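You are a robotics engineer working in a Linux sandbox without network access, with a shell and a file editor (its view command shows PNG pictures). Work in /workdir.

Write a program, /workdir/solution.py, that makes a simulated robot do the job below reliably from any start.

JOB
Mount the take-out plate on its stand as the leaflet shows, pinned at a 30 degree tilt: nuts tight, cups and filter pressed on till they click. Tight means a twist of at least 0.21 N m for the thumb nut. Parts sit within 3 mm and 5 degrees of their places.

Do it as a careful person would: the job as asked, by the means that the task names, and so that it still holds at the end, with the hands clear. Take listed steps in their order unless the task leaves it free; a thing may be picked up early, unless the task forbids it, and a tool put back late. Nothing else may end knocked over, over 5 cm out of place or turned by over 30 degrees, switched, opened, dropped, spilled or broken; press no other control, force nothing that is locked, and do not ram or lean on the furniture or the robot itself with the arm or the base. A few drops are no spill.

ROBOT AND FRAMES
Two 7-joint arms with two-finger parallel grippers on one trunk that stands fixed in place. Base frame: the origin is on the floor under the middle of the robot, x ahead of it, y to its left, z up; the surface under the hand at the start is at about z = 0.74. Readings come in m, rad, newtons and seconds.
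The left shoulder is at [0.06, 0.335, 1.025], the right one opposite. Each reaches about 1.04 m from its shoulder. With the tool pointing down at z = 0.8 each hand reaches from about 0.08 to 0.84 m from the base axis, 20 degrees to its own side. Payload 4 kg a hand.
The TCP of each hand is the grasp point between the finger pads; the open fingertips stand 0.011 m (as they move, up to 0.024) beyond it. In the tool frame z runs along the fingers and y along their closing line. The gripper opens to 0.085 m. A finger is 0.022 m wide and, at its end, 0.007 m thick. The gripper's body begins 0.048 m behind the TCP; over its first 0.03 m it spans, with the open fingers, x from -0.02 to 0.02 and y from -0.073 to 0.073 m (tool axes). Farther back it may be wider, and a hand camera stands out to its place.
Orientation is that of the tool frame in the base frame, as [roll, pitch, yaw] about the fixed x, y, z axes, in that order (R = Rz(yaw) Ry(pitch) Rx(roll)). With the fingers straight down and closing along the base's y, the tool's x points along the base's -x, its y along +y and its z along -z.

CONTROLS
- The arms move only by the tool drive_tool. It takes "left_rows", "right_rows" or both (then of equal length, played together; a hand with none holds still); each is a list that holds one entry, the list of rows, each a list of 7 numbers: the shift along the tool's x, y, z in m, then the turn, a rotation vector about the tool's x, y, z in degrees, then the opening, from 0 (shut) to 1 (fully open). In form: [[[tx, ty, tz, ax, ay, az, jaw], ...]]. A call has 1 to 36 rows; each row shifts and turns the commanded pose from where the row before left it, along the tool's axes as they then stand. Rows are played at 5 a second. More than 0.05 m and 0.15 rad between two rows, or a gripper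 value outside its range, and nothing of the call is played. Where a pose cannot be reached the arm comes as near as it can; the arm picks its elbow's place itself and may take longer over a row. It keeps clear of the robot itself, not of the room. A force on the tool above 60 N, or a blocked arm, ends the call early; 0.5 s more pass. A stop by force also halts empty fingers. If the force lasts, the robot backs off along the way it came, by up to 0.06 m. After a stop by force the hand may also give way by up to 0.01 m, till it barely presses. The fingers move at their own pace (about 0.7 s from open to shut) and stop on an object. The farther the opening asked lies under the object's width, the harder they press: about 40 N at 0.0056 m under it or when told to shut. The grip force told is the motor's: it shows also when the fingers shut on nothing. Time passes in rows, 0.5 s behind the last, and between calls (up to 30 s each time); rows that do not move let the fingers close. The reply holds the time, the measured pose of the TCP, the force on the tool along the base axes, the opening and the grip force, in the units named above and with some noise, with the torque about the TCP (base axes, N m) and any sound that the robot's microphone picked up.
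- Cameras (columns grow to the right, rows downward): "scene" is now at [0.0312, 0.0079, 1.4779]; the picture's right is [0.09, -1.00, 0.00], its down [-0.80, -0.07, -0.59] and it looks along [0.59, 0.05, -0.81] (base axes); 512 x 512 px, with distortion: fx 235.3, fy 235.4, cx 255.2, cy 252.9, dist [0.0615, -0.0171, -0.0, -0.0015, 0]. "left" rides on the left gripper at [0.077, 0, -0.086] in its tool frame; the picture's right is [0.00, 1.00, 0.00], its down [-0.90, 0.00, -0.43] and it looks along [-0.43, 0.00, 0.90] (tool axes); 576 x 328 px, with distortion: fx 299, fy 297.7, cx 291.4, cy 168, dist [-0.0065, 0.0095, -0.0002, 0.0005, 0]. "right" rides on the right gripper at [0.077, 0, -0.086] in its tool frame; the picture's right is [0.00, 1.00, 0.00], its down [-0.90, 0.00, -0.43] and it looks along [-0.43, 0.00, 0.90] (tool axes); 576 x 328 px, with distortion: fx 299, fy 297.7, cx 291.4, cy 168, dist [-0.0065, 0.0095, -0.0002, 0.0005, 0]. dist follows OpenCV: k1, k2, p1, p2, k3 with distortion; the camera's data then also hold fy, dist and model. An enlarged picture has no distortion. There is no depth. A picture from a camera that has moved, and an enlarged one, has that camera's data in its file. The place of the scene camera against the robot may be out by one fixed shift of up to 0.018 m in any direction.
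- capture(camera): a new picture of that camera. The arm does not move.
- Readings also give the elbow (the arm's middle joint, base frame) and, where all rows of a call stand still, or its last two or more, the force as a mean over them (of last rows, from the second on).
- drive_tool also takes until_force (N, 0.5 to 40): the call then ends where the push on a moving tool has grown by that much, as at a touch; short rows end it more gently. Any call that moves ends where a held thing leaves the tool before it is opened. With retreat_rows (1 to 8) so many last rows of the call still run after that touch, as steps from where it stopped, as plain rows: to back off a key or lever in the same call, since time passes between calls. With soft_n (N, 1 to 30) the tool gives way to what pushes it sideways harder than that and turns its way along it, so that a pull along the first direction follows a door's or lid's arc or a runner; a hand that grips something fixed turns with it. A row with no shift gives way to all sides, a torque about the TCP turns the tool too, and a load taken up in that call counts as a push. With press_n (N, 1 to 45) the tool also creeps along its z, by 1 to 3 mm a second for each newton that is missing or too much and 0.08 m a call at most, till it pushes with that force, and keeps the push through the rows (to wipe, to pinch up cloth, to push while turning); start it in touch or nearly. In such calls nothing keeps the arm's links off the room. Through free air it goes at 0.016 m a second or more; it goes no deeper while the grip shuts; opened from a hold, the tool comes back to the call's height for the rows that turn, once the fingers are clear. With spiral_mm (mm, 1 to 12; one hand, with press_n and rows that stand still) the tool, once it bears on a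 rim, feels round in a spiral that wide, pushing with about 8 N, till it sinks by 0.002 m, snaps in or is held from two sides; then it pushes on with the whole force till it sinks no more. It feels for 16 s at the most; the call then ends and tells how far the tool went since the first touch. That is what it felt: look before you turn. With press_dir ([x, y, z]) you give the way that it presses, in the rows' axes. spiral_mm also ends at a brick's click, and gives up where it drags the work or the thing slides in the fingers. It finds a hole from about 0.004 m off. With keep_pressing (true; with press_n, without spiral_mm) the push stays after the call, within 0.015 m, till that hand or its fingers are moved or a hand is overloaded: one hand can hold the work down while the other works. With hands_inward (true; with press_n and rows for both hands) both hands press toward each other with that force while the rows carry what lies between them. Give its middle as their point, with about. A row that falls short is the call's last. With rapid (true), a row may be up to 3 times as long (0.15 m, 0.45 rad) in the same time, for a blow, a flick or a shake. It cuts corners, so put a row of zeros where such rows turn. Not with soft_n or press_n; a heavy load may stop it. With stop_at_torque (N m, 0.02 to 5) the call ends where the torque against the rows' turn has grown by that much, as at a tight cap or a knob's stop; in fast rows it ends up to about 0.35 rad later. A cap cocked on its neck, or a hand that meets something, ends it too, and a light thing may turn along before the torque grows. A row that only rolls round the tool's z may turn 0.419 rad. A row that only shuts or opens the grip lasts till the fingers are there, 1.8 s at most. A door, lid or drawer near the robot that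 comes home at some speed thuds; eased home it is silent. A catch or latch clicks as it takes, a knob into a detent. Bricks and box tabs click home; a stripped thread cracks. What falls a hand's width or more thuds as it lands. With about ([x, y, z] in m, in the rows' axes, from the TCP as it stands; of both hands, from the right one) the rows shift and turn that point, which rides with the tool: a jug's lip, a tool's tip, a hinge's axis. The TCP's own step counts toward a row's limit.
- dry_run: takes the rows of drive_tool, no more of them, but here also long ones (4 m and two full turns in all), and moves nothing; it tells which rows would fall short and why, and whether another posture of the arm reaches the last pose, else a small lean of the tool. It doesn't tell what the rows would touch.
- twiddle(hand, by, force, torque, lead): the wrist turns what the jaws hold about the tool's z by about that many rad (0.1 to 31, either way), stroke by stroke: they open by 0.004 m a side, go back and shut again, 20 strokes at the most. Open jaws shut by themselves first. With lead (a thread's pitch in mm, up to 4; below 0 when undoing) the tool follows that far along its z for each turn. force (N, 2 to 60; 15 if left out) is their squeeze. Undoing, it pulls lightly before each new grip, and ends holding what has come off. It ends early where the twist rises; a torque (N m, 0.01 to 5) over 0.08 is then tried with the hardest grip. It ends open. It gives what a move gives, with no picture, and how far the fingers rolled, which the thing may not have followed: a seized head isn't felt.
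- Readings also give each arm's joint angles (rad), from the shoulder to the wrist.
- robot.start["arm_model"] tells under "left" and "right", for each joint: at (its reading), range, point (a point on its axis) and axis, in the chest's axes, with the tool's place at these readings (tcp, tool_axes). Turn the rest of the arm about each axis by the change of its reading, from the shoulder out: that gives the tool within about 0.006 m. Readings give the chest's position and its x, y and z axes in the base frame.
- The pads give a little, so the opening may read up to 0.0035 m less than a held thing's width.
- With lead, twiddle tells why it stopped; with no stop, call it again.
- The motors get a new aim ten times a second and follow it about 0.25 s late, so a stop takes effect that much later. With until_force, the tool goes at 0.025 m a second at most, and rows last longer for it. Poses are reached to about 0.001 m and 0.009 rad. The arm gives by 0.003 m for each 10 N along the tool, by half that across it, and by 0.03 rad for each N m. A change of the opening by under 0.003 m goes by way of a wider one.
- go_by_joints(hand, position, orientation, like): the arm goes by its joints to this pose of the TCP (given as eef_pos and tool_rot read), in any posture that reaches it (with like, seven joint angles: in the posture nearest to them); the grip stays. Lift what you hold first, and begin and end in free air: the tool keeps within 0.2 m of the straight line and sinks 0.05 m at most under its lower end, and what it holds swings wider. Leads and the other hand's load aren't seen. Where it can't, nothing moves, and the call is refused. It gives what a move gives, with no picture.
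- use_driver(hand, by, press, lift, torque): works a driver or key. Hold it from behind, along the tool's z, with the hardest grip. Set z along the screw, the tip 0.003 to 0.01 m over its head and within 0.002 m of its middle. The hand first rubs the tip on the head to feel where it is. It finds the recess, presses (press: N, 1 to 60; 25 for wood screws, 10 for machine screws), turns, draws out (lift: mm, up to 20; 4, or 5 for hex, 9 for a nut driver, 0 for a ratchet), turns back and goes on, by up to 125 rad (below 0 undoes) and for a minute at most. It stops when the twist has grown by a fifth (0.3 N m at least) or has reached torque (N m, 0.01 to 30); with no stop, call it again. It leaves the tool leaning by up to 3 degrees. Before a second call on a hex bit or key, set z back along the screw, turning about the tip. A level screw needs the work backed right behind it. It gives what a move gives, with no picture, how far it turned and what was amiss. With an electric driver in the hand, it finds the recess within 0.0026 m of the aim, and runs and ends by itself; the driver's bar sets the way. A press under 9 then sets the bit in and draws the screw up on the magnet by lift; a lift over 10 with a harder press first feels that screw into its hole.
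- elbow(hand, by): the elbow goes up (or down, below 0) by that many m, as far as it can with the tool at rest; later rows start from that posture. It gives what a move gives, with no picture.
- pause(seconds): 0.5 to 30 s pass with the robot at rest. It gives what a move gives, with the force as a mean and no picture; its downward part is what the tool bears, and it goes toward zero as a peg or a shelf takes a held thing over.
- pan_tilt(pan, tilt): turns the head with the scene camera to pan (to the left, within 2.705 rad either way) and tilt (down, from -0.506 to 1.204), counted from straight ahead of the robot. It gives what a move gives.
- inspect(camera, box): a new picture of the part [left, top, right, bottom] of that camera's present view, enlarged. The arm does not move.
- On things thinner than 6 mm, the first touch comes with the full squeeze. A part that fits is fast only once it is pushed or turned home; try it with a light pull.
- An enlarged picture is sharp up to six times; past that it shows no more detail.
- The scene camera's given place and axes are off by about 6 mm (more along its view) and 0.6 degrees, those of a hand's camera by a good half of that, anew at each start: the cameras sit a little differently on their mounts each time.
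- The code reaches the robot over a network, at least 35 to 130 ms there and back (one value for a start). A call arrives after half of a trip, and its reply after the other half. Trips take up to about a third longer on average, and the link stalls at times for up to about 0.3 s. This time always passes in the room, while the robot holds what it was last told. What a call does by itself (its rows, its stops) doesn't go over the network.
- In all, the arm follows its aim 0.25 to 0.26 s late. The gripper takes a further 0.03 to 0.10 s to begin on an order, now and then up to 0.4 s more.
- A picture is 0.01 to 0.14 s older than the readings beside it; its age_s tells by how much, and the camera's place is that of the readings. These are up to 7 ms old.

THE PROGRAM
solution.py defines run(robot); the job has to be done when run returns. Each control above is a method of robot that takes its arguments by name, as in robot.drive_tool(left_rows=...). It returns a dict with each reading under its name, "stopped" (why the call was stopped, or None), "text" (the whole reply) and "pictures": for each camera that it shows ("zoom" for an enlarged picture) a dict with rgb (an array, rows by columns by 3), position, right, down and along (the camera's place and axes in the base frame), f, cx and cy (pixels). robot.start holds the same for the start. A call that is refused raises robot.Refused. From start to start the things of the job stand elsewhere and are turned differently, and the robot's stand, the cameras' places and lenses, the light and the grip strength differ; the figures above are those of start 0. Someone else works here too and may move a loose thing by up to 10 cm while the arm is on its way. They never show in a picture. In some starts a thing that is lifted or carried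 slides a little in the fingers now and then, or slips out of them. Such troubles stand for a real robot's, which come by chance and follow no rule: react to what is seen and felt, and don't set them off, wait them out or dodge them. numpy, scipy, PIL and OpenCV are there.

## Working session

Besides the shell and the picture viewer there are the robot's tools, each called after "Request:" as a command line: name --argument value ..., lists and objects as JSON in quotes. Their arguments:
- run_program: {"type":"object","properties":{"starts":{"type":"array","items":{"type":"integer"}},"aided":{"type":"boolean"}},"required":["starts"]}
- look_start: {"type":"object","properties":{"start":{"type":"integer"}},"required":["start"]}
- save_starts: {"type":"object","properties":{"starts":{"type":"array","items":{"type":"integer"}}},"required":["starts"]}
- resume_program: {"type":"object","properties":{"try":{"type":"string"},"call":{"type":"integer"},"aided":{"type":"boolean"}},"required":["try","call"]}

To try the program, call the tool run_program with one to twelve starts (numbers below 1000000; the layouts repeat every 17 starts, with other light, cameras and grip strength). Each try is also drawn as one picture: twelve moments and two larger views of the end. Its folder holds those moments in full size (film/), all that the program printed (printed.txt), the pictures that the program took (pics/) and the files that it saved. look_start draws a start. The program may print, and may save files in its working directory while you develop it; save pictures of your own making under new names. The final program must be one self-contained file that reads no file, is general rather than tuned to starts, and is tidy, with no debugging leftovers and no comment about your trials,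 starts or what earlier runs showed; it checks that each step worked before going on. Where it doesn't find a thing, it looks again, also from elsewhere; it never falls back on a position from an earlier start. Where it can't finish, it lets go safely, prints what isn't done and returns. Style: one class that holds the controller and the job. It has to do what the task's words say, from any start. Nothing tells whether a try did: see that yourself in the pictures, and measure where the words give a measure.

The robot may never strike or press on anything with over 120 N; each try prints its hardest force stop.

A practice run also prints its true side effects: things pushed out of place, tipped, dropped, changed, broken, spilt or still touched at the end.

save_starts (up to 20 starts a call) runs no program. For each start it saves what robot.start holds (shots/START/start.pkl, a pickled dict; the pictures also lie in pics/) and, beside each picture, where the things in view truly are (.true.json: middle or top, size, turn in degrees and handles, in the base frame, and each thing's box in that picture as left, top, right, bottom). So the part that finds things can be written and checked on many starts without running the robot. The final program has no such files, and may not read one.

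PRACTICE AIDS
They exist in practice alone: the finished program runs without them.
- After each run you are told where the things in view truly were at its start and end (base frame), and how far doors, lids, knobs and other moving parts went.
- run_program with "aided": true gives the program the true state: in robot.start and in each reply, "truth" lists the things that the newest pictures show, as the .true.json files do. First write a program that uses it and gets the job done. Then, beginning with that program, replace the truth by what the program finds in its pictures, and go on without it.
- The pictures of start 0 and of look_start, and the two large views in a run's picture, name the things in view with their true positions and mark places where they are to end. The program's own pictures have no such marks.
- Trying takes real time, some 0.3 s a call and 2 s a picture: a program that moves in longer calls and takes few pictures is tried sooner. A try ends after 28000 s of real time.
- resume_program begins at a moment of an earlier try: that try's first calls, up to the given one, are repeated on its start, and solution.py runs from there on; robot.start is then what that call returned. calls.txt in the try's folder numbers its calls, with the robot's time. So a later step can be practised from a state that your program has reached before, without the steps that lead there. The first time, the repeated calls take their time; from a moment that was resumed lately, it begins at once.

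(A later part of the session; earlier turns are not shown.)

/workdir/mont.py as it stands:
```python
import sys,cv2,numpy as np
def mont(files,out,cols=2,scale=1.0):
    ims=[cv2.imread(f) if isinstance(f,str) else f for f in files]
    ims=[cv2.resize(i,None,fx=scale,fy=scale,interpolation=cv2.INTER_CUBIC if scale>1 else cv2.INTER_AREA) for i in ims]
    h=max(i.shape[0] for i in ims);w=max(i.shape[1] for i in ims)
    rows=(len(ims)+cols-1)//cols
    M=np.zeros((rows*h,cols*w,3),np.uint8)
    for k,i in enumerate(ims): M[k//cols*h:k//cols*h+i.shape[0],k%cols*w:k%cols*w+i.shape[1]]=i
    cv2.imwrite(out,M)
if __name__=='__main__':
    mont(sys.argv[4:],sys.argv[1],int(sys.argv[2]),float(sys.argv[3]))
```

```bash
cd /workdir; cat > sh.py <<'E'
import pickle,sys,cv2,numpy as np
from mont import mont
def load(run): return pickle.load(open(f'runs/{run}/shots.pkl','rb'))
if __name__=='__main__':
    S=load(sys.argv[1]); cols=int(sys.argv[2]); sc=float(sys.argv[3])
    ims=[]
    for k in sys.argv[4:]:
        im=np.ascontiguousarray(S[int(k)]['rgb'][...,::-1]); cv2.putText(im,f"{k} {S[int(k)]['name']}",(3,12),0,0.4,(0,255,255),1); ims.append(im)
    mont(ims,'v/a.png',cols,sc)
E
python3 -c "
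from sh import *
from scipy.spatial.transform import Rotation as Rot
S=load('004_start0')
for i,s in enumerate(S):
    p,R=s['poses'][s['cam']]
    Rc=np.column_stack([s['right'],s['down'],s['along']])
    print(i,s['cam'],s['name'],np.round(R.T@(s['position']-p)*1e3,1),np.round(Rot.from_matrix(R.T@Rc).as_euler('xyz',degrees=True),2),s['f'],s['cx'],s['cy'],s['age_s'],s['rgb'].shape)
"; python3 sh.py 004_start0 2 1.4 0 2 5 7 9 26
```

```text
0 right stand top [ 76.    0.3 -84.9] [-25.51  -0.13  90.02] 299.0 291.4 168.0 0.1 (328, 576, 3)
1 right stand top again [ 76.1   0.1 -84.7] [-2.552e+01 -8.000e-02  9.003e+01] 299.0 291.4 168.0 0.111 (328, 576, 3)
2 right stand front [ 77.5   0.4 -84.7] [-2.552e+01 -8.000e-02  8.995e+01] 299.0 291.4 168.0 0.1 (328, 576, 3)
3 right stand 135 [ 77.1   0.5 -84.8] [-2.561e+01 -5.000e-02  8.994e+01] 299.0 291.4 168.0 0.117 (328, 576, 3)
4 right stand 90 [ 77.1   0.4 -84.9] [-25.57  -0.    89.96] 299.0 291.4 168.0 0.11 (328, 576, 3)
5 right stand right [ 76.5   0.6 -84.9] [-2.551e+01 -8.000e-02  8.995e+01] 299.0 291.4 168.0 0.105 (328, 576, 3)
6 right index [ 76.2  -0.8 -85. ] [-2.552e+01 -6.000e-02  9.005e+01] 299.0 291.4 168.0 0.123 (328, 576, 3)
7 right index z [ 76.2  -0.8 -84.9] [-2.551e+01 -5.000e-02  9.008e+01] 591.8 294.9 171.0 0.103 (326, 576, 3)
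8 right index2 [ 75.8  -1.  -85.5] [-25.43  -0.14  90.08] 299.0 291.4 168.0 0.127 (328, 576, 3)
9 right index2 z [ 75.9  -1.  -85.5] [-25.42  -0.16  90.09] 591.8 294.9 171.0 0.107 (326, 576, 3)
10 right pin top [ 76.    0.4 -84.7] [-2.559e+01 -7.000e-02  8.998e+01] 1184.6 301.4 178.9 0.11 (326, 576, 3)
11 right pin side [ 76.8   0.3 -85. ] [-25.43  -0.13  89.99] 1184.6 301.4 178.9 0.113 (326, 576, 3)
12 right nut top [ 76.1   0.5 -84.6] [-25.56  -0.11  90.03] 1184.6 301.4 178.9 0.104 (326, 576, 3)
13 right nut side [ 76.9   0.3 -84.8] [-25.52  -0.12  89.92] 1184.6 301.4 178.9 0.119 (326, 576, 3)
14 right filter top [ 75.5   0.7 -85. ] [-25.52  -0.13  90.11] 1184.6 301.4 178.9 0.101 (326, 576, 3)
15 right filter side [ 77.4   0.3 -85. ] [-25.48  -0.1   89.93] 1184.6 301.4 178.9 0.096 (326, 576, 3)
16 right dowel top [ 75.8   0.1 -85. ] [-25.55  -0.13  90.02] 1184.6 301.4 178.9 0.127 (326, 576, 3)
17 right dowel side [ 77.    0.  -84.8] [-2.55e+01 -2.00e-02  8.99e+01] 1184.6 301.4 178.9 0.109 (326, 576, 3)
18 left plate top [ 77.8  -0.2 -85.8] [-25.49  -0.09  90.  ] 299.0 291.4 168.0 0.126 (328, 576, 3)
19 left plate side [ 77.2  -0.2 -86.4] [-2.549e+01 -3.000e-02  9.000e+01] 299.0 291.4 168.0 0.119 (328, 576, 3)
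20 left plate side z [ 77.2  -0.2 -86.4] [-2.549e+01 -3.000e-02  9.000e+01] 1184.6 301.4 178.9 0.122 (326, 576, 3)
21 left plate 270 [ 77.1   0.9 -86.1] [-2.542e+01  1.000e-02  9.008e+01] 299.0 291.4 168.0 0.131 (328, 576, 3)
22 left cup side [ 77.5  -0.6 -86.5] [-25.51  -0.1   89.98] 299.0 291.4 168.0 0.129 (328, 576, 3)
23 left cup side z [ 77.6  -0.7 -86.5] [-25.51  -0.11  89.92] 1184.6 301.4 178.9 0.125 (326, 576, 3)
24 left cup lying [ 77.5  -0.2 -86.2] [-2.548e+01 -9.000e-02  9.002e+01] 299.0 291.4 168.0 0.112 (328, 576, 3)
25 left cup lying z [ 77.5  -0.3 -86.2] [-2.548e+01 -9.000e-02  9.002e+01] 1184.6 301.4 178.9 0.126 (326, 576, 3)
26 left lever [ 77.2  -0.  -85.4] [-2.552e+01 -4.000e-02  9.003e+01] 299.0 291.4 168.0 0.104 (328, 576, 3)
27 left stand top [ 77.6   0.  -85.8] [-2.556e+01 -9.000e-02  9.005e+01] 299.0 291.4 168.0 0.115 (328, 576, 3)
28 left stand front [ 77.1  -0.4 -86.4] [-2.555e+01 -7.000e-02  8.999e+01] 299.0 291.4 168.0 0.121 (328, 576, 3)
29 left stand 225 [ 77.    0.2 -86.5] [-25.42  -0.12  89.94] 299.0 291.4 168.0 0.11 (328, 576, 3)
30 left stand 270 [ 76.9   0.6 -86.2] [-2.545e+01 -3.000e-02  8.998e+01] 299.0 291.4 168.0 0.13 (328, 576, 3)
```

View /workdir/v/a.png

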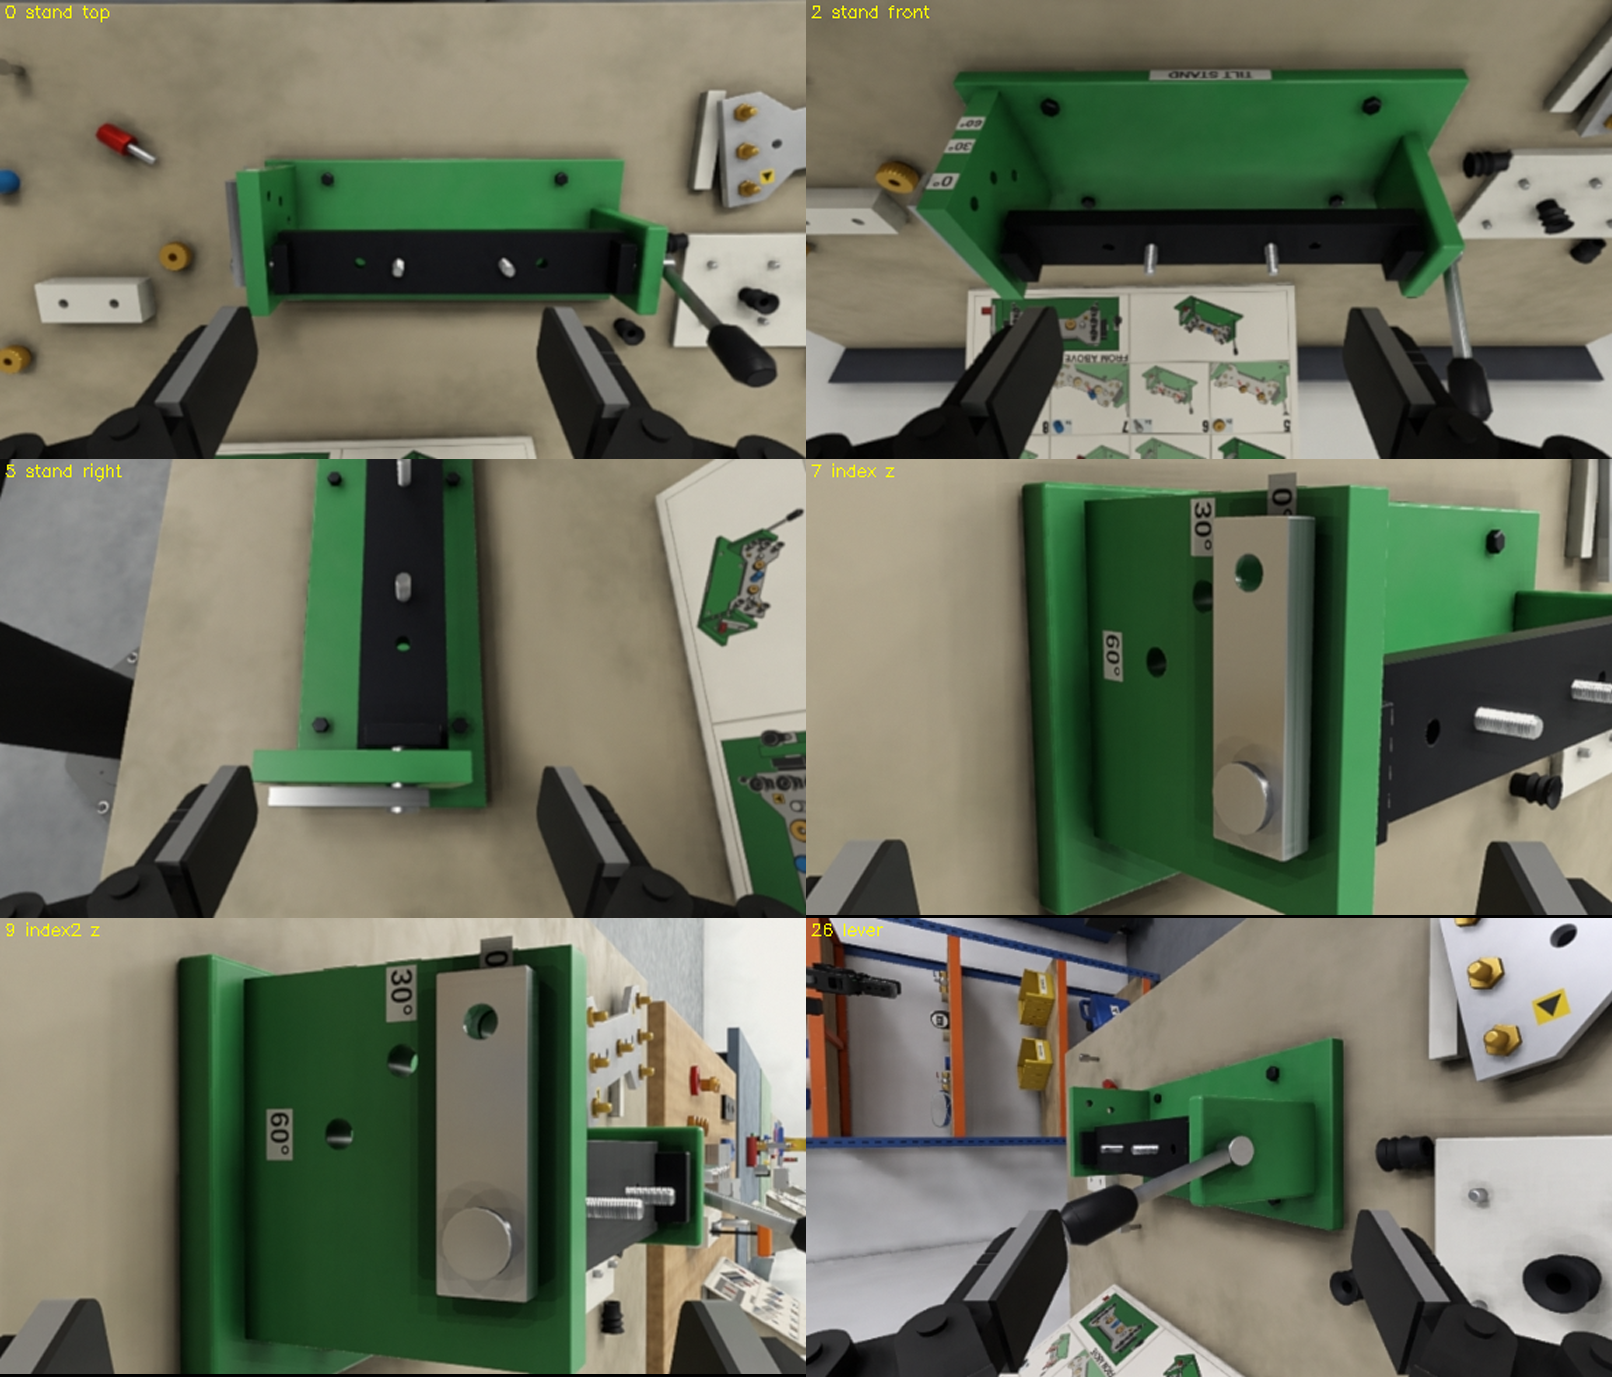

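```bash
cd /workdir; python3 sh.py 004_start0 3 0.9 10 11 12 13 14 15 16 17 23 25 20 18
```

```text
(no output)
```

View /workdir/v/a.png

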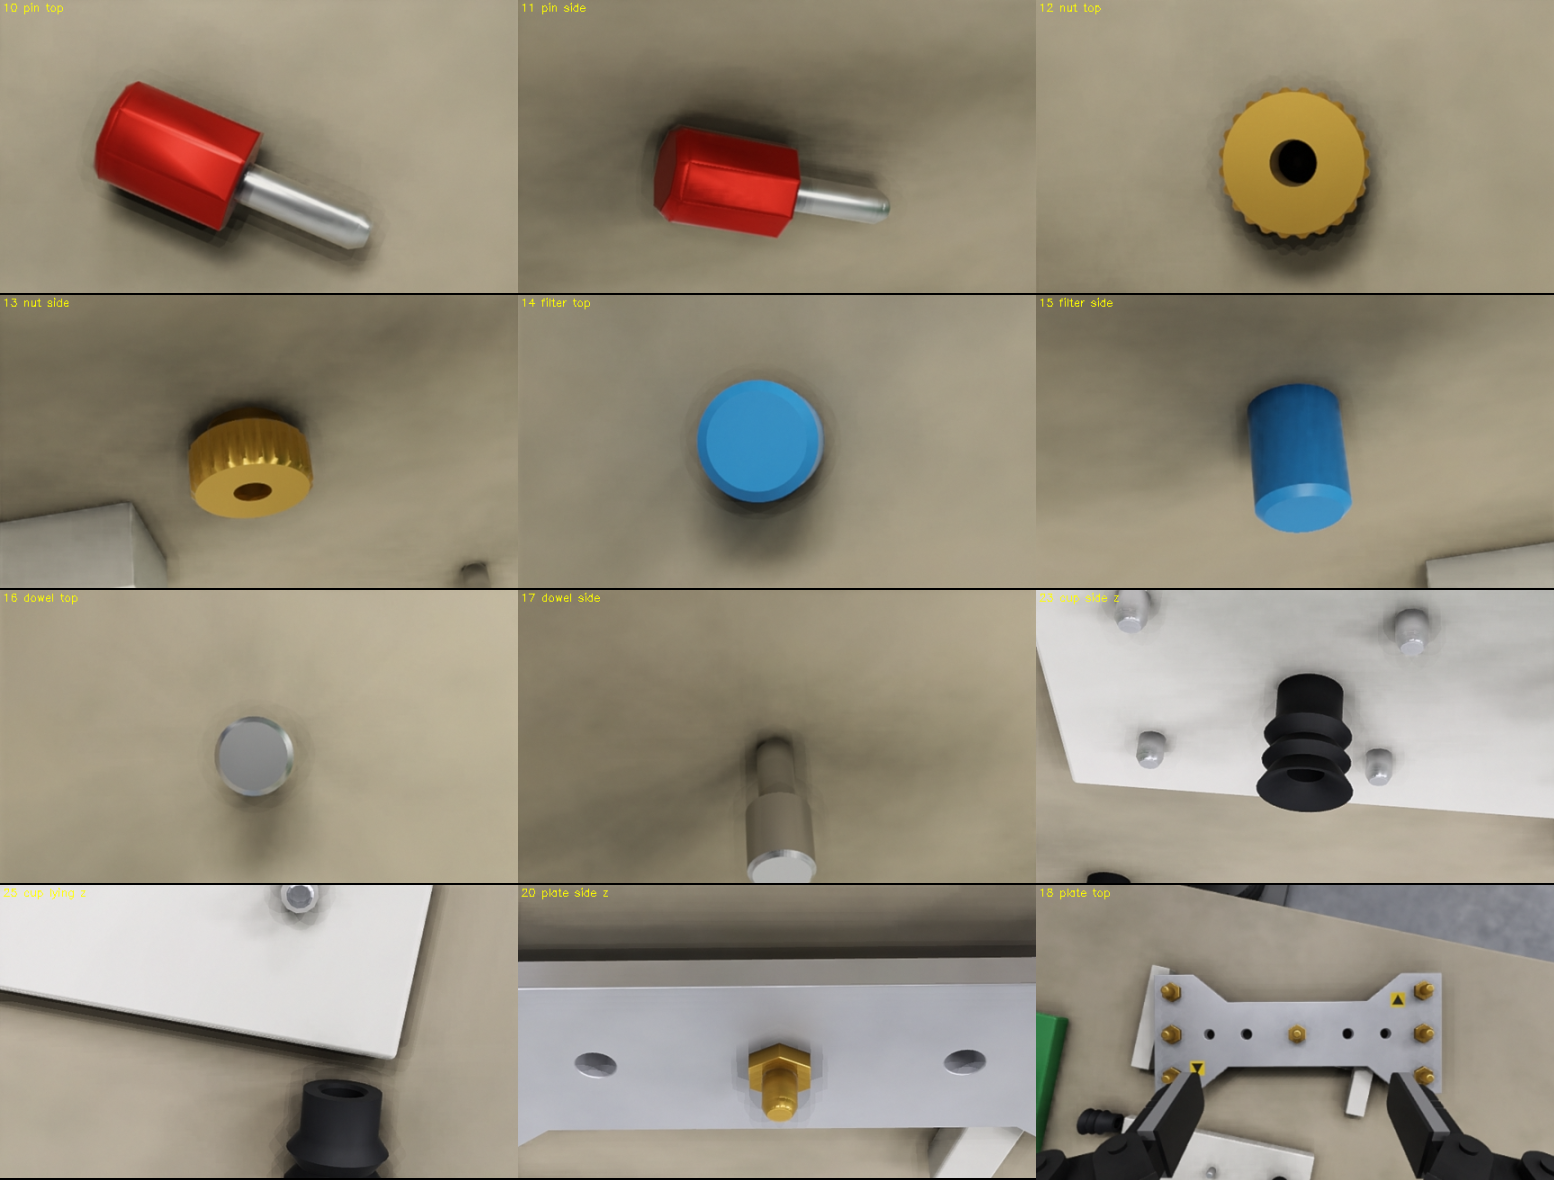

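```bash
cd /workdir; cat > tri.py <<'E'
from sh import *
def ray(s,u,v):
    d=s['right']*(u-s['cx'])/s['f']+s['down']*(v-s['cy'])/s.get('fy',s['f'])+s['along']; return s['position'],d/np.linalg.norm(d)
def tri(S,obs):
    A=np.zeros((3,3));b=np.zeros(3)
    for k,u,v in obs:
        p,d=ray(S[k],u,v);M=np.eye(3)-np.outer(d,d);A+=M;b+=M@p
    return np.linalg.solve(A,b)
def pl(s,u,v,ax,val):
    p,d=ray(s,u,v); return p+d*(val-p[ax])/d[ax]
E
python3 -c "
from tri import *
np.set_printoptions(precision=1,suppress=True)
S=load('004_start0'); O=np.array([0.6,0,0.74])
off={0:(0,0),2:(806,0),5:(0,459),7:(806,459),9:(0,918),26:(806,918)}
def T(n,*o): print(n,(tri(S,[(k,(u-off[k][0])/1.4,(v-off[k][1])/1.4) for k,u,v in o])-O)*1e3)
def P(n,k,u,v,ax,val): print(n,(pl(S[k],(u-off[k][0])/1.4,(v-off[k][1])/1.4,ax,O[ax]+val/1e3)-O)*1e3)
T('base FL',(0,623,160),(2,1467,78),(26,1335,1040))
T('base FR',(0,266,161),(2,955,82),(7,1042,483),(9,212,956))
T('base BR',(5,488,808),(7,1060,913))
T('bolt FR',(0,327,179),(2,1050,108),(5,321,725))
T('bolt FL',(0,561,179),(2,1372,106),(26,1271,1074))
T('bolt BR',(2,1088,203),(5,460,725))
T('upR top front out',(0,238,170),(2,918,207),(5,253,781),(7,1353,486),(9,571,945))
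T('upR top front in',(0,263,170),(5,255,750),(7,1388,488))
T('upR top back out',(0,248,315),(5,472,782))
T('upR bottom front out',(7,1085,501),(9,245,980))
T('upR bottom back out',(7,1093,838),(9,246,1338))
T('arm hole',(7,1248,573),(9,480,1021))
T('30 hole',(7,1203,596),(9,403,1060))
T('60 hole',(7,1156,662),(9,339,1134))
T('axle end',(7,1242,798),(9,476,1244))
T('arm front low',(7,1213,517),(9,437,972))
T('arm front up',(7,1288,517),(9,524,966))
T('arm back up',(7,1284,860),(9,527,1302))
T('studR top',(0,397,271),(2,1151,271),(5,403,578),(7,1538,727))
T('studL top',(0,510,271),(2,1273,271))
T('holeR',(0,360,262),(2,1108,246),(5,403,645),(7,1432,731))
T('holeL',(0,542,262),(2,1316,245))
T('upL top front out',(0,667,228),(2,1463,243),(26,1203,1097))
T('upL top back out',(0,658,313),(2,1421,296),(26,1203,1204))
T('knob top',(0,762,373),(2,1470,415),(26,1068,1229))
T('axle left',(26,1241,1150),(0,674,263))
P('cradle',5,362,600,2,91);P('cradle',5,444,600,2,91);P('cradle end',5,363,745,2,107);P('cradle end',5,443,745,2,107);P('cradle end',5,365,724,2,107)
s=S[18]
def Q(n,u,v,z=0.76): return pl(s,(u-1036)/.9,(v-885)/.9,2,z)
c=Q('',1297,1034); ex=Q('',1385,1033)-Q('',1210,1034); ex/=np.linalg.norm(ex); ey=np.cross([0,0,1],ex)
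for u,v,z in [(1385,1033,.76),(1348,1033,.76),(1247,1034,.76),(1210,1034,.76),(1441,973,.76),(1402,973,.76),(1367,1001,.76),(1228,1002,.76),(1194,975,.76),(1155,975,.76),(1228,1066,.76),(1423,991,.764),(1423,1033,.764),(1423,1076,.764),(1171,1034,.764)]:
    q=Q('',u,v,z)-c; print(round(q@ex*1e3,1),round(q@ey*1e3,1))
"

```

```text
base FL [-78.8 165.2   8.9]
base FR [ -77.3 -170.3    9.3]
base BR [  58.5 -169.1    7.2]
bolt FR [ -62.3 -110.8   19. ]
bolt FL [-62.4 105.6  17.1]
bolt BR [  38.5 -110.    18.9]
upR top front out [ -73.7 -155.8  110.4]
upR top front in [ -74.6 -139.7  109.4]
upR top back out [  30.7 -155.3  119.1]
upR bottom front out [ -72.9 -156.5   10.7]
upR bottom back out [  33.7 -159.3   12.7]
arm hole [ -53.4 -168.6   89.8]
30 hole [ -46.3 -157.8   63.5]
60 hole [ -26.6 -157.1   43.2]
axle end [   1.1 -169.8   89.2]
arm front low [ -66.4 -168.7   78.4]
arm front up [ -66.  -167.1  100.5]
arm back up [  14.5 -168.   101.4]
studR top [ -0.5 -44.  109. ]
studL top [  0.7  38.7 109. ]
holeR [ -0.8 -75.2  87.8]
holeL [-0.6 69.4 88.9]
upL top front out [-34.5 149.5 110.6]
upL top back out [ 31.5 149.9 112.5]
knob top [ 33.9 158.7 195.2]
axle left [ -2.6 168.1  95.5]
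cradle [-27.5 -46.7  91. ]
cradle [ 21.8 -46.6  91. ]
cradle end [ -22.7 -136.4  107. ]
cradle end [  18.1 -136.3  107. ]
cradle end [ -22.  -125.5  107. ]
71.9 0.4
41.7 0.6
-40.9 0.2
-71.3 0.4
117.5 49.2
85.8 49.4
57.3 26.7
-56.3 26.6
-83.9 48.9
-115.8 49.1
-56.7 -26.0
101.0 34.0
101.0 0.2
101.0 -34.4
-101.4 0.6
```

```bash
cd /workdir; cat > ba.py <<'E'
import numpy as np, cv2, pickle
from scipy.spatial.transform import Rotation as Rot
from scipy.optimize import least_squares
from mont import mont
np.set_printoptions(precision=2,suppress=True,linewidth=170)
class View:
    def __init__(s,pic):
        s.pic=pic; s.K=np.array([[pic['f'],0,pic['cx']],[0,pic.get('fy',pic['f']),pic['cy']],[0,0,1]])
        s.rgb=pic['rgb'] if 'dist' not in pic else cv2.undistort(pic['rgb'],s.K,np.array(pic['dist'],float))
        s.im=cv2.GaussianBlur(s.rgb.astype(np.float32),(0,0),0.7)
        s.p0=np.array(pic['position']); s.R0=Rot.from_matrix(np.column_stack([pic['right'],pic['down'],pic['along']])).as_matrix(); s.p,s.R=s.p0,s.R0
    def project(s,P,p=None,R=None):
        c=(P-(s.p if p is None else p))@(s.R if R is None else R); return c[...,:2]/c[...,2:]*[s.K[0,0],s.K[1,1]]+s.K[:2,2]
def line(a,b,n=12,m=0.08):
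    a=np.array(a,float);b=np.array(b,float); t=np.linspace(m,1-m,n)[:,None]; return np.hstack([a+(b-a)*t,np.tile((b-a)/np.linalg.norm(b-a),(n,1))])
def circle(c,r,ax,n=16):
    a=np.arange(n)*2*np.pi/n; u=np.roll([0,1.,0],ax); v=np.roll([0,0,1.],ax)
    return np.hstack([np.array(c)+r*(np.cos(a)[:,None]*u+np.sin(a)[:,None]*v),-np.sin(a)[:,None]*u+np.cos(a)[:,None]*v])
def boxedges(lo,hi,n=(8,8,8),skipbottom=False):
    out=[];B=np.array([lo,hi],float)
    for ax in range(3):
        for i in (0,1):
            for j in (0,1):
                a=np.zeros(3);a[(ax+1)%3]=B[i,(ax+1)%3];a[(ax+2)%3]=B[j,(ax+2)%3];b=a.copy();a[ax]=B[0,ax];b[ax]=B[1,ax]
                if skipbottom and ((ax==0 and j==0) or (ax==1 and i==0)): continue
                if n[ax]: out.append(line(a,b,n[ax],0.15))
    return np.vstack(out)
def hidden(P,eye,boxes,shrink=0.3):
    h=np.zeros(len(P),bool); d=eye-P; d=np.where(abs(d)<1e-9,1e-9,d)
    for lo,hi in boxes:
        t0=(np.array(lo)+shrink-P)/d;t1=(np.array(hi)-shrink-P)/d
        a=np.minimum(t0,t1).max(1);b=np.maximum(t0,t1).min(1); h|=(a<b)&(b>0)&(a<1)
    return h
def search(v,uv,nr,rng,minc=4):
    t=np.arange(-rng-1,rng+1.01,0.5); tg=np.column_stack([-nr[:,1],nr[:,0]]); pr=0
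    for k in(-1,0,1):
        m=(uv[:,None]+nr[:,None]*t[None,:,None]+k*tg[:,None]).astype(np.float32); pr=pr+cv2.remap(v.im,m[...,0],m[...,1],cv2.INTER_LINEAR,borderMode=cv2.BORDER_REPLICATE)/3
    g=np.linalg.norm(pr[:,2:]-pr[:,:-2],axis=2); t=t[1:-1]
    pk=np.zeros_like(g,bool); pk[:,1:-1]=(g[:,1:-1]>=g[:,2:])&(g[:,1:-1]>=g[:,:-2])
    sc=g*pk*np.exp(-0.5*(t/rng)**2); i=np.clip(sc.argmax(1),1,len(t)-2); k=np.arange(len(uv))
    a,b,c=g[k,i-1],g[k,i],g[k,i+1]; off=0.5*(a-c)/np.minimum(a-2*b+c,-1e-6)
    return t[i]+0.5*np.clip(off,-1,1),(sc.max(1)>minc)
def fingermask(v,W):
    p,R=v.pic['poses'][v.pic['cam']]; g=v.pic['gaps'][v.pic['cam']]*500
    T=(W-p)@R*1e3; e=(v.p-p)@R*1e3
    return hidden(T,e,[((-15,g-4,-32),(15,g+16,24 if g<35 else 16)),((-15,-g-16,-32),(15,-g+4,24 if g<35 else 16)),((-22,g-4,-80),(22,80,-24)),((-22,-80,-80),(22,-g+4,-24))],0)
def adjust(views,model,par,fixed,campose,ranges,verbose=True):
    """model(par,view)->(edges mm, hidden mask, (origin,R)); campose(par,i)->(p,R)"""
    keys=[k for k in par if k not in fixed]
    def world(par,i):
        E,(o,R)=model(par,i); return E[:,:3]@R.T/1e3+o,E[:,3:]@R.T
    for rng in ranges:
        obs=[]
        for i,v in enumerate(views):
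            v.p,v.R=campose(par,i); W,T=world(par,i); uv=v.project(W); tg=v.project(W+T*1e-4)-uv; tg/=np.linalg.norm(tg,axis=1)[:,None]; nr=np.column_stack([tg[:,1],-tg[:,0]])
            ok=~model(par,i,v.p)&(uv>4).all(1)&(uv[:,0]<v.rgb.shape[1]-5)&(uv[:,1]<v.rgb.shape[0]-5)&(((W-v.p)@v.R)[:,2]>0.02)
            if v.pic['cam']!='scene': ok&=~fingermask(v,W)
            sc=v.K[0,0]/np.median(np.linalg.norm(W[ok]-v.p,axis=1))/1e3
            idx=np.nonzero(ok)[0]; t,good=search(v,uv[idx],nr[idx],max(rng*sc,1.5)); idx=idx[good]
            obs.append((idx,uv[idx]+nr[idx]*t[good][:,None],nr[idx],sc)); v.obs=obs[-1]
        def res(x):
            q=dict(par); q.update(zip(keys,x)); out=[]
            for i,v in enumerate(views):
                idx,m,nr,sc=obs[i]; out.append(((v.project(world(q,i)[0][idx],*campose(q,i))-m)*nr).sum(1)/sc**0.5)
            return np.concatenate(out+[(x-x0)*0.02])
        x0=np.array([par[k] for k in keys],float); r=least_squares(res,x0,loss='cauchy',f_scale=max(rng/4,0.25),max_nfev=6); par.update(zip(keys,r.x))
        if verbose: print(rng,'med',np.median(abs(r.fun)),len(r.fun))
    for i,v in enumerate(views):
        v.p,v.R=campose(par,i); v.uv=v.project(world(par,i)[0][v.obs[0]]); v.res=((v.uv-v.obs[1])*v.obs[2]).sum(1)
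    return par
def overlay(v,sc=2):
    im=cv2.resize(v.rgb[...,::-1],None,fx=sc,fy=sc,interpolation=cv2.INTER_CUBIC)
    for a,b in zip(v.uv,v.obs[1]):
        a=tuple(np.round((a+0.5)*sc-0.5).astype(int));b=tuple(np.round((b+0.5)*sc-0.5).astype(int)); cv2.line(im,a,b,(0,255,255),1); cv2.circle(im,a,1,(255,0,255),-1)
    return im
E
cat > fit_stand.py <<'E'
from ba import *
S=pickle.load(open('runs/004_start0/shots.pkl','rb'))
ids=[0,2,3,4,5,6,7,8,9,26,27,28,29,30]
views=[View(S[i]) for i in ids]
par=dict(bx0=-77,bx1=59,by0=-168,by1=168,bz=12,rx0=-73,rx1=32,ry0=-154,ry1=-138,rz=115,lx=33,ly0=138,ly1=153,lz=115,cx=25,cy=135,cz0=79,cz1=91,kx=20,ky=123,kz=107,ax0=-66,ax1=14,ay0=-166,ay1=-157,az=11,hr=54,ar=4.3,ur=4.3,dy=72,dr=4.2,sy=42,sr=4,pz=95,axr=8,axy=-168,ox=0,oy=0,oz=0,lox=0,loy=0,loz=0)
for h in 'lr':
    for k in range(6): par[h+str(k)]=0
def model(P,i,eye=None):
    class q: pass
    q.__dict__; q=type('q',(),P)
    boxes=[((q.bx0,q.by0,0),(q.bx1,q.by1,q.bz)),((q.rx0,q.ry0,q.bz),(q.rx1,q.ry1,q.rz)),((-q.lx,q.ly0,q.bz),(q.lx,q.ly1,q.lz)),((-q.cx,-q.cy,q.cz0),(q.cx,q.cy,q.cz1)),((-q.kx,q.ky,q.cz1),(q.kx,q.cy,q.kz)),((-q.kx,-q.cy,q.cz1),(q.kx,-q.ky,q.kz)),((q.ax0,q.ay0,q.pz-q.az),(q.ax1,q.ay1,q.pz+q.az))]
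    E=[boxedges(*boxes[0],(10,24,0)),boxedges(*boxes[1],(12,3,12)),boxedges(*boxes[2],(8,2,8)),boxedges(*boxes[3],(0,24,0)),boxedges(*boxes[4],(4,2,2),True),boxedges(*boxes[5],(4,2,2),True),boxedges(*boxes[6],(10,2,4))]
    E+=[circle((-q.hr,q.ay0,q.pz),q.ar,1)]+[circle((-q.hr*np.cos(a),q.ry0,q.pz-q.hr*np.sin(a)),q.ur,1) for a in np.radians([30,60])]+[circle((0,s*q.dy,q.cz1),q.dr,2,10) for s in(-1,1)]+[circle((0,q.axy,q.pz),q.axr,1)]
    o=np.array([0.6,0,0.74])+np.array([q.ox,q.oy,q.oz] if views[i].pic['cam']=='right' else [q.lox,q.loy,q.loz])/1e3
    e=(views[i].p0-o)*1e3
    for s in(-1,1):
        d=e-[0,s*42,0]; n=np.array([-d[1],d[0],0])/np.hypot(d[0],d[1])
        for t in(-1,1): E.append(line(np.array([0,s*q.sy,94])+t*n*q.sr,np.array([0,s*q.sy,110])+t*n*q.sr,6))
    E=np.vstack(E)
    if eye is not None: return hidden(E[:,:3],(eye-o)*1e3,boxes)
    return E,(o,np.eye(3))
def campose(P,i):
    v=views[i];h=v.pic['cam'][0]; x=np.array([P[h+str(k)] for k in range(6)])
    return v.p0+v.R0@x[:3]/1e3, v.R0@Rot.from_rotvec(np.radians(x[3:])/5).as_matrix()
geo=list(par)[:-12]
adjust(views,model,par,geo,campose,[8,5,3])
adjust(views,model,par,['pz'],campose,[4,3,2,1.5,1])
print({k:round(float(v),2) for k,v in par.items()})
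print([round(float(np.median(abs(v.res))),2) for v in views])
pickle.dump(par,open('standpar.pkl','wb'))
mont([overlay(views[i],1.5) for i in (0,1,4,6,8,12)],'v/a.png',2)
E
time python3 fit_stand.py
```

```text
8 med 1.3052943104311037 4201
5 med 1.056800004028804 4279
3 med 0.8696732011308006 4270
4 med 0.576482064372697 4378
3 med 0.41787376791196784 4318
2 med 0.34652903403389756 4175
1.5 med 0.3123444436239723 4088
1 med 0.30919821558371396 4060
{'bx0': -80.27, 'bx1': 60.3, 'by0': -169.71, 'by1': 170.29, 'bz': 11.81, 'rx0': -74.99, 'rx1': 34.58, 'ry0': -156.41, 'ry1': -140.7, 'rz': 114.86, 'lx': 34.34, 'ly0': 141.26, 'ly1': 156.0, 'lz': 113.2, 'cx': 25.85, 'cy': 137.67, 'cz0': 77.09, 'cz1': 90.6, 'kx': 19.87, 'ky': 125.88, 'kz': 108.23, 'ax0': -68.14, 'ax1': 14.09, 'ay0': -167.99, 'ay1': -158.4, 'az': 12.02, 'hr': 55.09, 'ar': 4.45, 'ur': 4.47, 'dy': 73.36, 'dr': 3.95, 'sy': 42.05, 'sr': 4.12, 'pz': 95.0, 'axr': 8.96, 'axy': -171.18, 'ox': 0.43, 'oy': 0.22, 'oz': -1.57, 'lox': -0.63, 'loy': -0.59, 'loz': 0.64, 'l0': 2.27, 'l1': 4.23, 'l2': -4.22, 'l3': 1.06, 'l4': -1.03, 'l5': -0.04, 'r0': 3.6, 'r1': -0.97, 'r2': -5.28, 'r3': -0.8, 'r4': -0.25, 'r5': -0.45}
[0.3, 0.33, 0.25, 0.17, 0.35, 0.38, 0.54, 0.4, 0.5, 0.23, 0.25, 0.31, 0.45, 0.15]
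real	0m37.683s
user	0m38.282s
sys	0m0.193s
```

View /workdir/v/a.png

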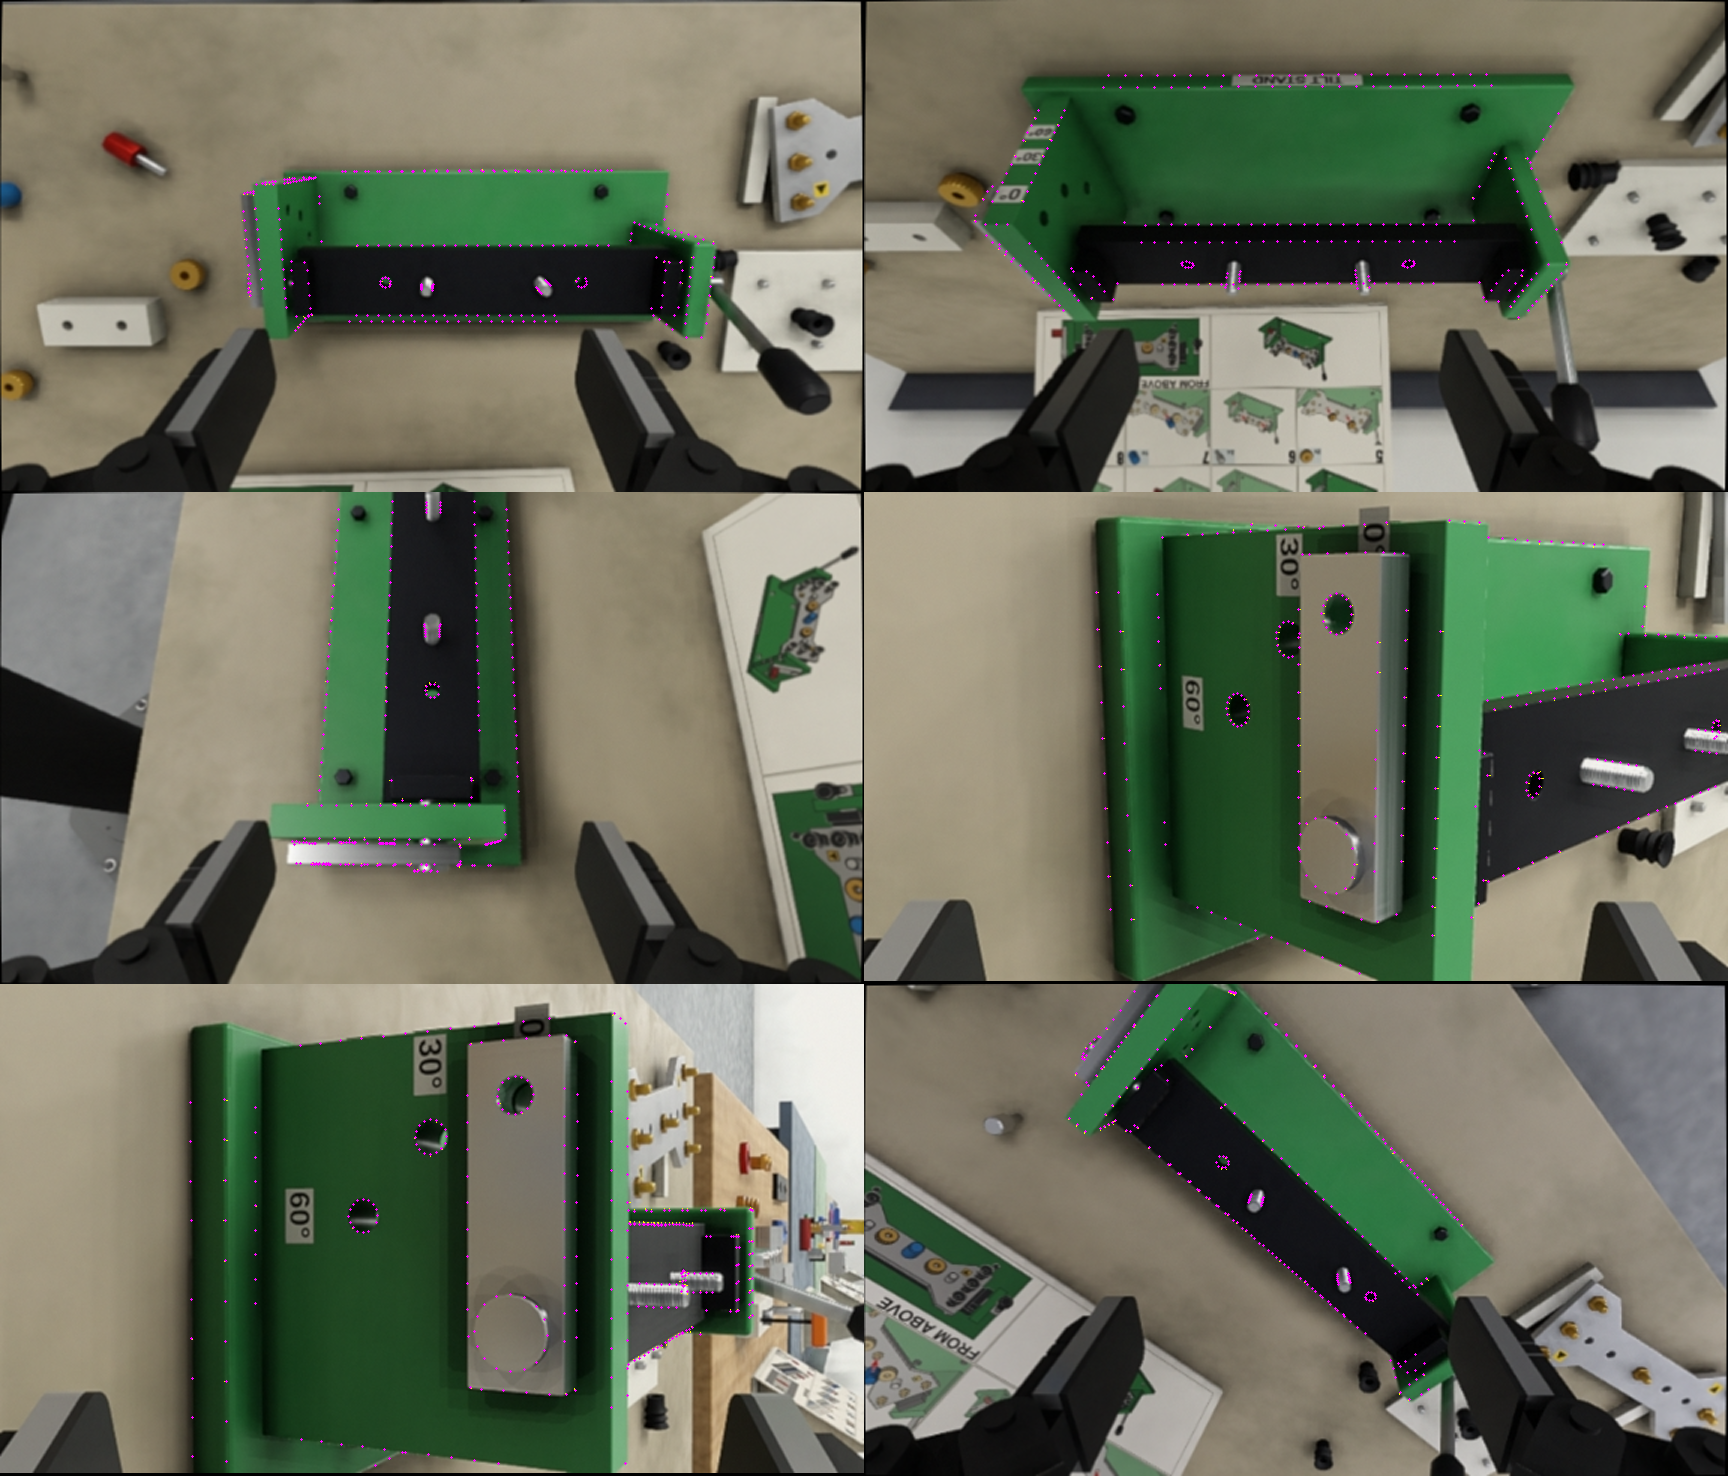

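```bash
cd /workdir; cat > fit_stand2.py <<'E'
src=open('fit_stand.py').read().split('geo=list')[0]; exec(src)
par=pickle.load(open('standpar.pkl','rb'))
import functools
_m=model; cache={}
G=list(par)[:-18]
def model(P,i,eye=None):
    if eye is not None: return _m(P,i,eye)
    key=(i,)+tuple(P[k] for k in G)
    if key not in cache:
        if len(cache)>2000: cache.clear()
        cache[key]=_m(P,i)[0]
    h=views[i].pic['cam'][0]; pre='' if h=='r' else 'l'
    return cache[key],(np.array([0.6,0,0.74])+np.array([P[pre+'o'+a] for a in 'xyz'])/1e3,Rot.from_rotvec(np.radians([P[h+'w'+a] for a in 'xyz'])/5).as_matrix())
for h in 'lr':
    for a in 'xyz': par[h+'w'+a]=0
    par[h+'f']=0;par[h+'cx']=0;par[h+'cy']=0
RC=Rot.from_euler('xyz',[-25.5,0,90],degrees=True).as_matrix()
for v in views: v.K0=v.K.copy()
def mk(mode):
    def campose(P,i):
        v=views[i];h=v.pic['cam'][0]; x=np.array([P[h+str(k)] for k in range(6)])
        v.K=v.K0.copy(); v.K[0,0]*=1+P[h+'f']/300; v.K[1,1]*=1+P[h+'f']/300; v.K[0,2]+=P[h+'cx']*v.K0[0,0]/299; v.K[1,2]+=P[h+'cy']*v.K0[0,0]/299
        p0,R0=v.p0,v.R0
        if mode=='tcp':
            p,R=v.pic['poses'][v.pic['cam']]; p0=p+R@[0.077,0,-0.086]; R0=R@RC
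        if f'v{i}_0' in P:
            y=np.array([P[f'v{i}_{k}'] for k in range(3)]); p0=p0+y/1e3
        return p0+R0@x[:3]/1e3, R0@Rot.from_rotvec(np.radians(x[3:])/5).as_matrix()
    return campose
W=[h+'w'+a for h in 'lr' for a in 'xyz']; I=[h+a for h in 'lr' for a in ('f','cx','cy')]
for mode in ('cam','tcp'):
  for fixed in (G+W+I,G+I,G):
    P=dict(par); adjust(views,model,P,fixed,mk(mode),[2,1.5,1],False)
    print(mode,{k:round(float(v),2) for k,v in P.items() if k not in fixed})
    print([round(float(np.median(abs(v.res))),2) for v in views], np.mean([np.median(abs(v.res)) for v in views]))
E
time python3 fit_stand2.py
```

```text
cam {'ox': 0.44, 'oy': 0.24, 'oz': -1.55, 'lox': -0.62, 'loy': -0.6, 'loz': 0.63, 'l0': 2.32, 'l1': 4.21, 'l2': -4.2, 'l3': 1.05, 'l4': -1.08, 'l5': -0.04, 'r0': 3.62, 'r1': -0.97, 'r2': -5.27, 'r3': -0.82, 'r4': -0.26, 'r5': -0.47}
[0.28, 0.33, 0.25, 0.18, 0.36, 0.38, 0.54, 0.4, 0.5, 0.24, 0.26, 0.3, 0.44, 0.17] 0.33089522248746217
cam {'ox': 0.39, 'oy': 0.14, 'oz': -1.61, 'lox': -0.42, 'loy': -0.89, 'loz': 0.83, 'l0': 3.02, 'l1': 4.54, 'l2': -4.3, 'l3': 1.25, 'l4': -1.71, 'l5': -0.49, 'r0': 3.81, 'r1': -0.78, 'r2': -5.31, 'r3': -0.66, 'r4': -0.43, 'r5': -0.66, 'lwx': -1.09, 'lwy': -0.45, 'lwz': 0.25, 'rwx': -0.25, 'rwy': 0.04, 'rwz': 0.19}
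[0.3, 0.28, 0.28, 0.17, 0.34, 0.37, 0.54, 0.39, 0.44, 0.21, 0.27, 0.22, 0.42, 0.16] 0.3141334652657483
cam {'ox': 0.33, 'oy': 0.18, 'oz': -1.63, 'lox': -0.45, 'loy': -0.85, 'loz': 0.83, 'l0': 2.97, 'l1': 4.51, 'l2': -3.95, 'l3': 0.97, 'l4': -1.67, 'l5': -0.55, 'r0': 3.87, 'r1': -0.83, 'r2': -5.57, 'r3': -0.63, 'r4': 0.09, 'r5': -0.7, 'lwx': -1.11, 'lwy': -0.44, 'lwz': 0.33, 'lf': -0.39, 'lcx': -0.02, 'lcy': 0.3, 'rwx': -0.22, 'rwy': 0.05, 'rwz': 0.22, 'rf': 0.31, 'rcx': 0.66, 'rcy': -0.04}
[0.31, 0.3, 0.27, 0.18, 0.34, 0.38, 0.55, 0.38, 0.45, 0.23, 0.26, 0.23, 0.41, 0.15] 0.3174705588027701
tcp {'ox': -0.28, 'oy': 0.13, 'oz': 0.0, 'lox': -0.07, 'loy': -0.02, 'loz': 0.51, 'l0': 2.3, 'l1': 4.68, 'l2': -4.16, 'l3': 1.11, 'l4': -1.13, 'l5': 0.05, 'r0': 3.46, 'r1': -1.7, 'r2': -5.49, 'r3': -1.53, 'r4': -0.36, 'r5': -0.84}
[0.17, 0.27, 0.18, 0.2, 0.31, 0.42, 0.46, 0.37, 0.48, 0.26, 0.2, 0.27, 0.39, 0.16] 0.2954446060535115
tcp {'ox': -0.29, 'oy': -0.0, 'oz': -0.03, 'lox': -0.01, 'loy': -0.13, 'loz': 0.49, 'l0': 2.52, 'l1': 4.73, 'l2': -4.08, 'l3': 1.16, 'l4': -1.35, 'l5': -0.18, 'r0': 3.74, 'r1': -1.65, 'r2': -5.53, 'r3': -1.48, 'r4': -0.63, 'r5': -1.09, 'lwx': -0.45, 'lwy': -0.07, 'lwz': 0.11, 'rwx': -0.36, 'rwy': -0.2, 'rwz': 0.18}
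[0.16, 0.25, 0.17, 0.24, 0.31, 0.42, 0.45, 0.42, 0.45, 0.3, 0.22, 0.25, 0.38, 0.16] 0.29829734536392755
tcp {'ox': -0.3, 'oy': 0.07, 'oz': 0.05, 'lox': -0.05, 'loy': -0.14, 'loz': 0.46, 'l0': 2.42, 'l1': 4.68, 'l2': -3.98, 'l3': 0.98, 'l4': -1.44, 'l5': -0.22, 'r0': 3.8, 'r1': -1.59, 'r2': -4.58, 'r3': -0.86, 'r4': -0.57, 'r5': -1.15, 'lwx': -0.48, 'lwy': -0.05, 'lwz': 0.14, 'lf': -0.1, 'lcx': -0.22, 'lcy': 0.19, 'rwx': -0.23, 'rwy': -0.18, 'rwz': 0.25, 'rf': -1.0, 'rcx': 0.11, 'rcy': -0.65}
[0.19, 0.25, 0.19, 0.23, 0.31, 0.43, 0.43, 0.42, 0.45, 0.3, 0.22, 0.26, 0.37, 0.15] 0.2998471042076477
real	0m4.999s
user	0m8.132s
sys	0m0.195s
```

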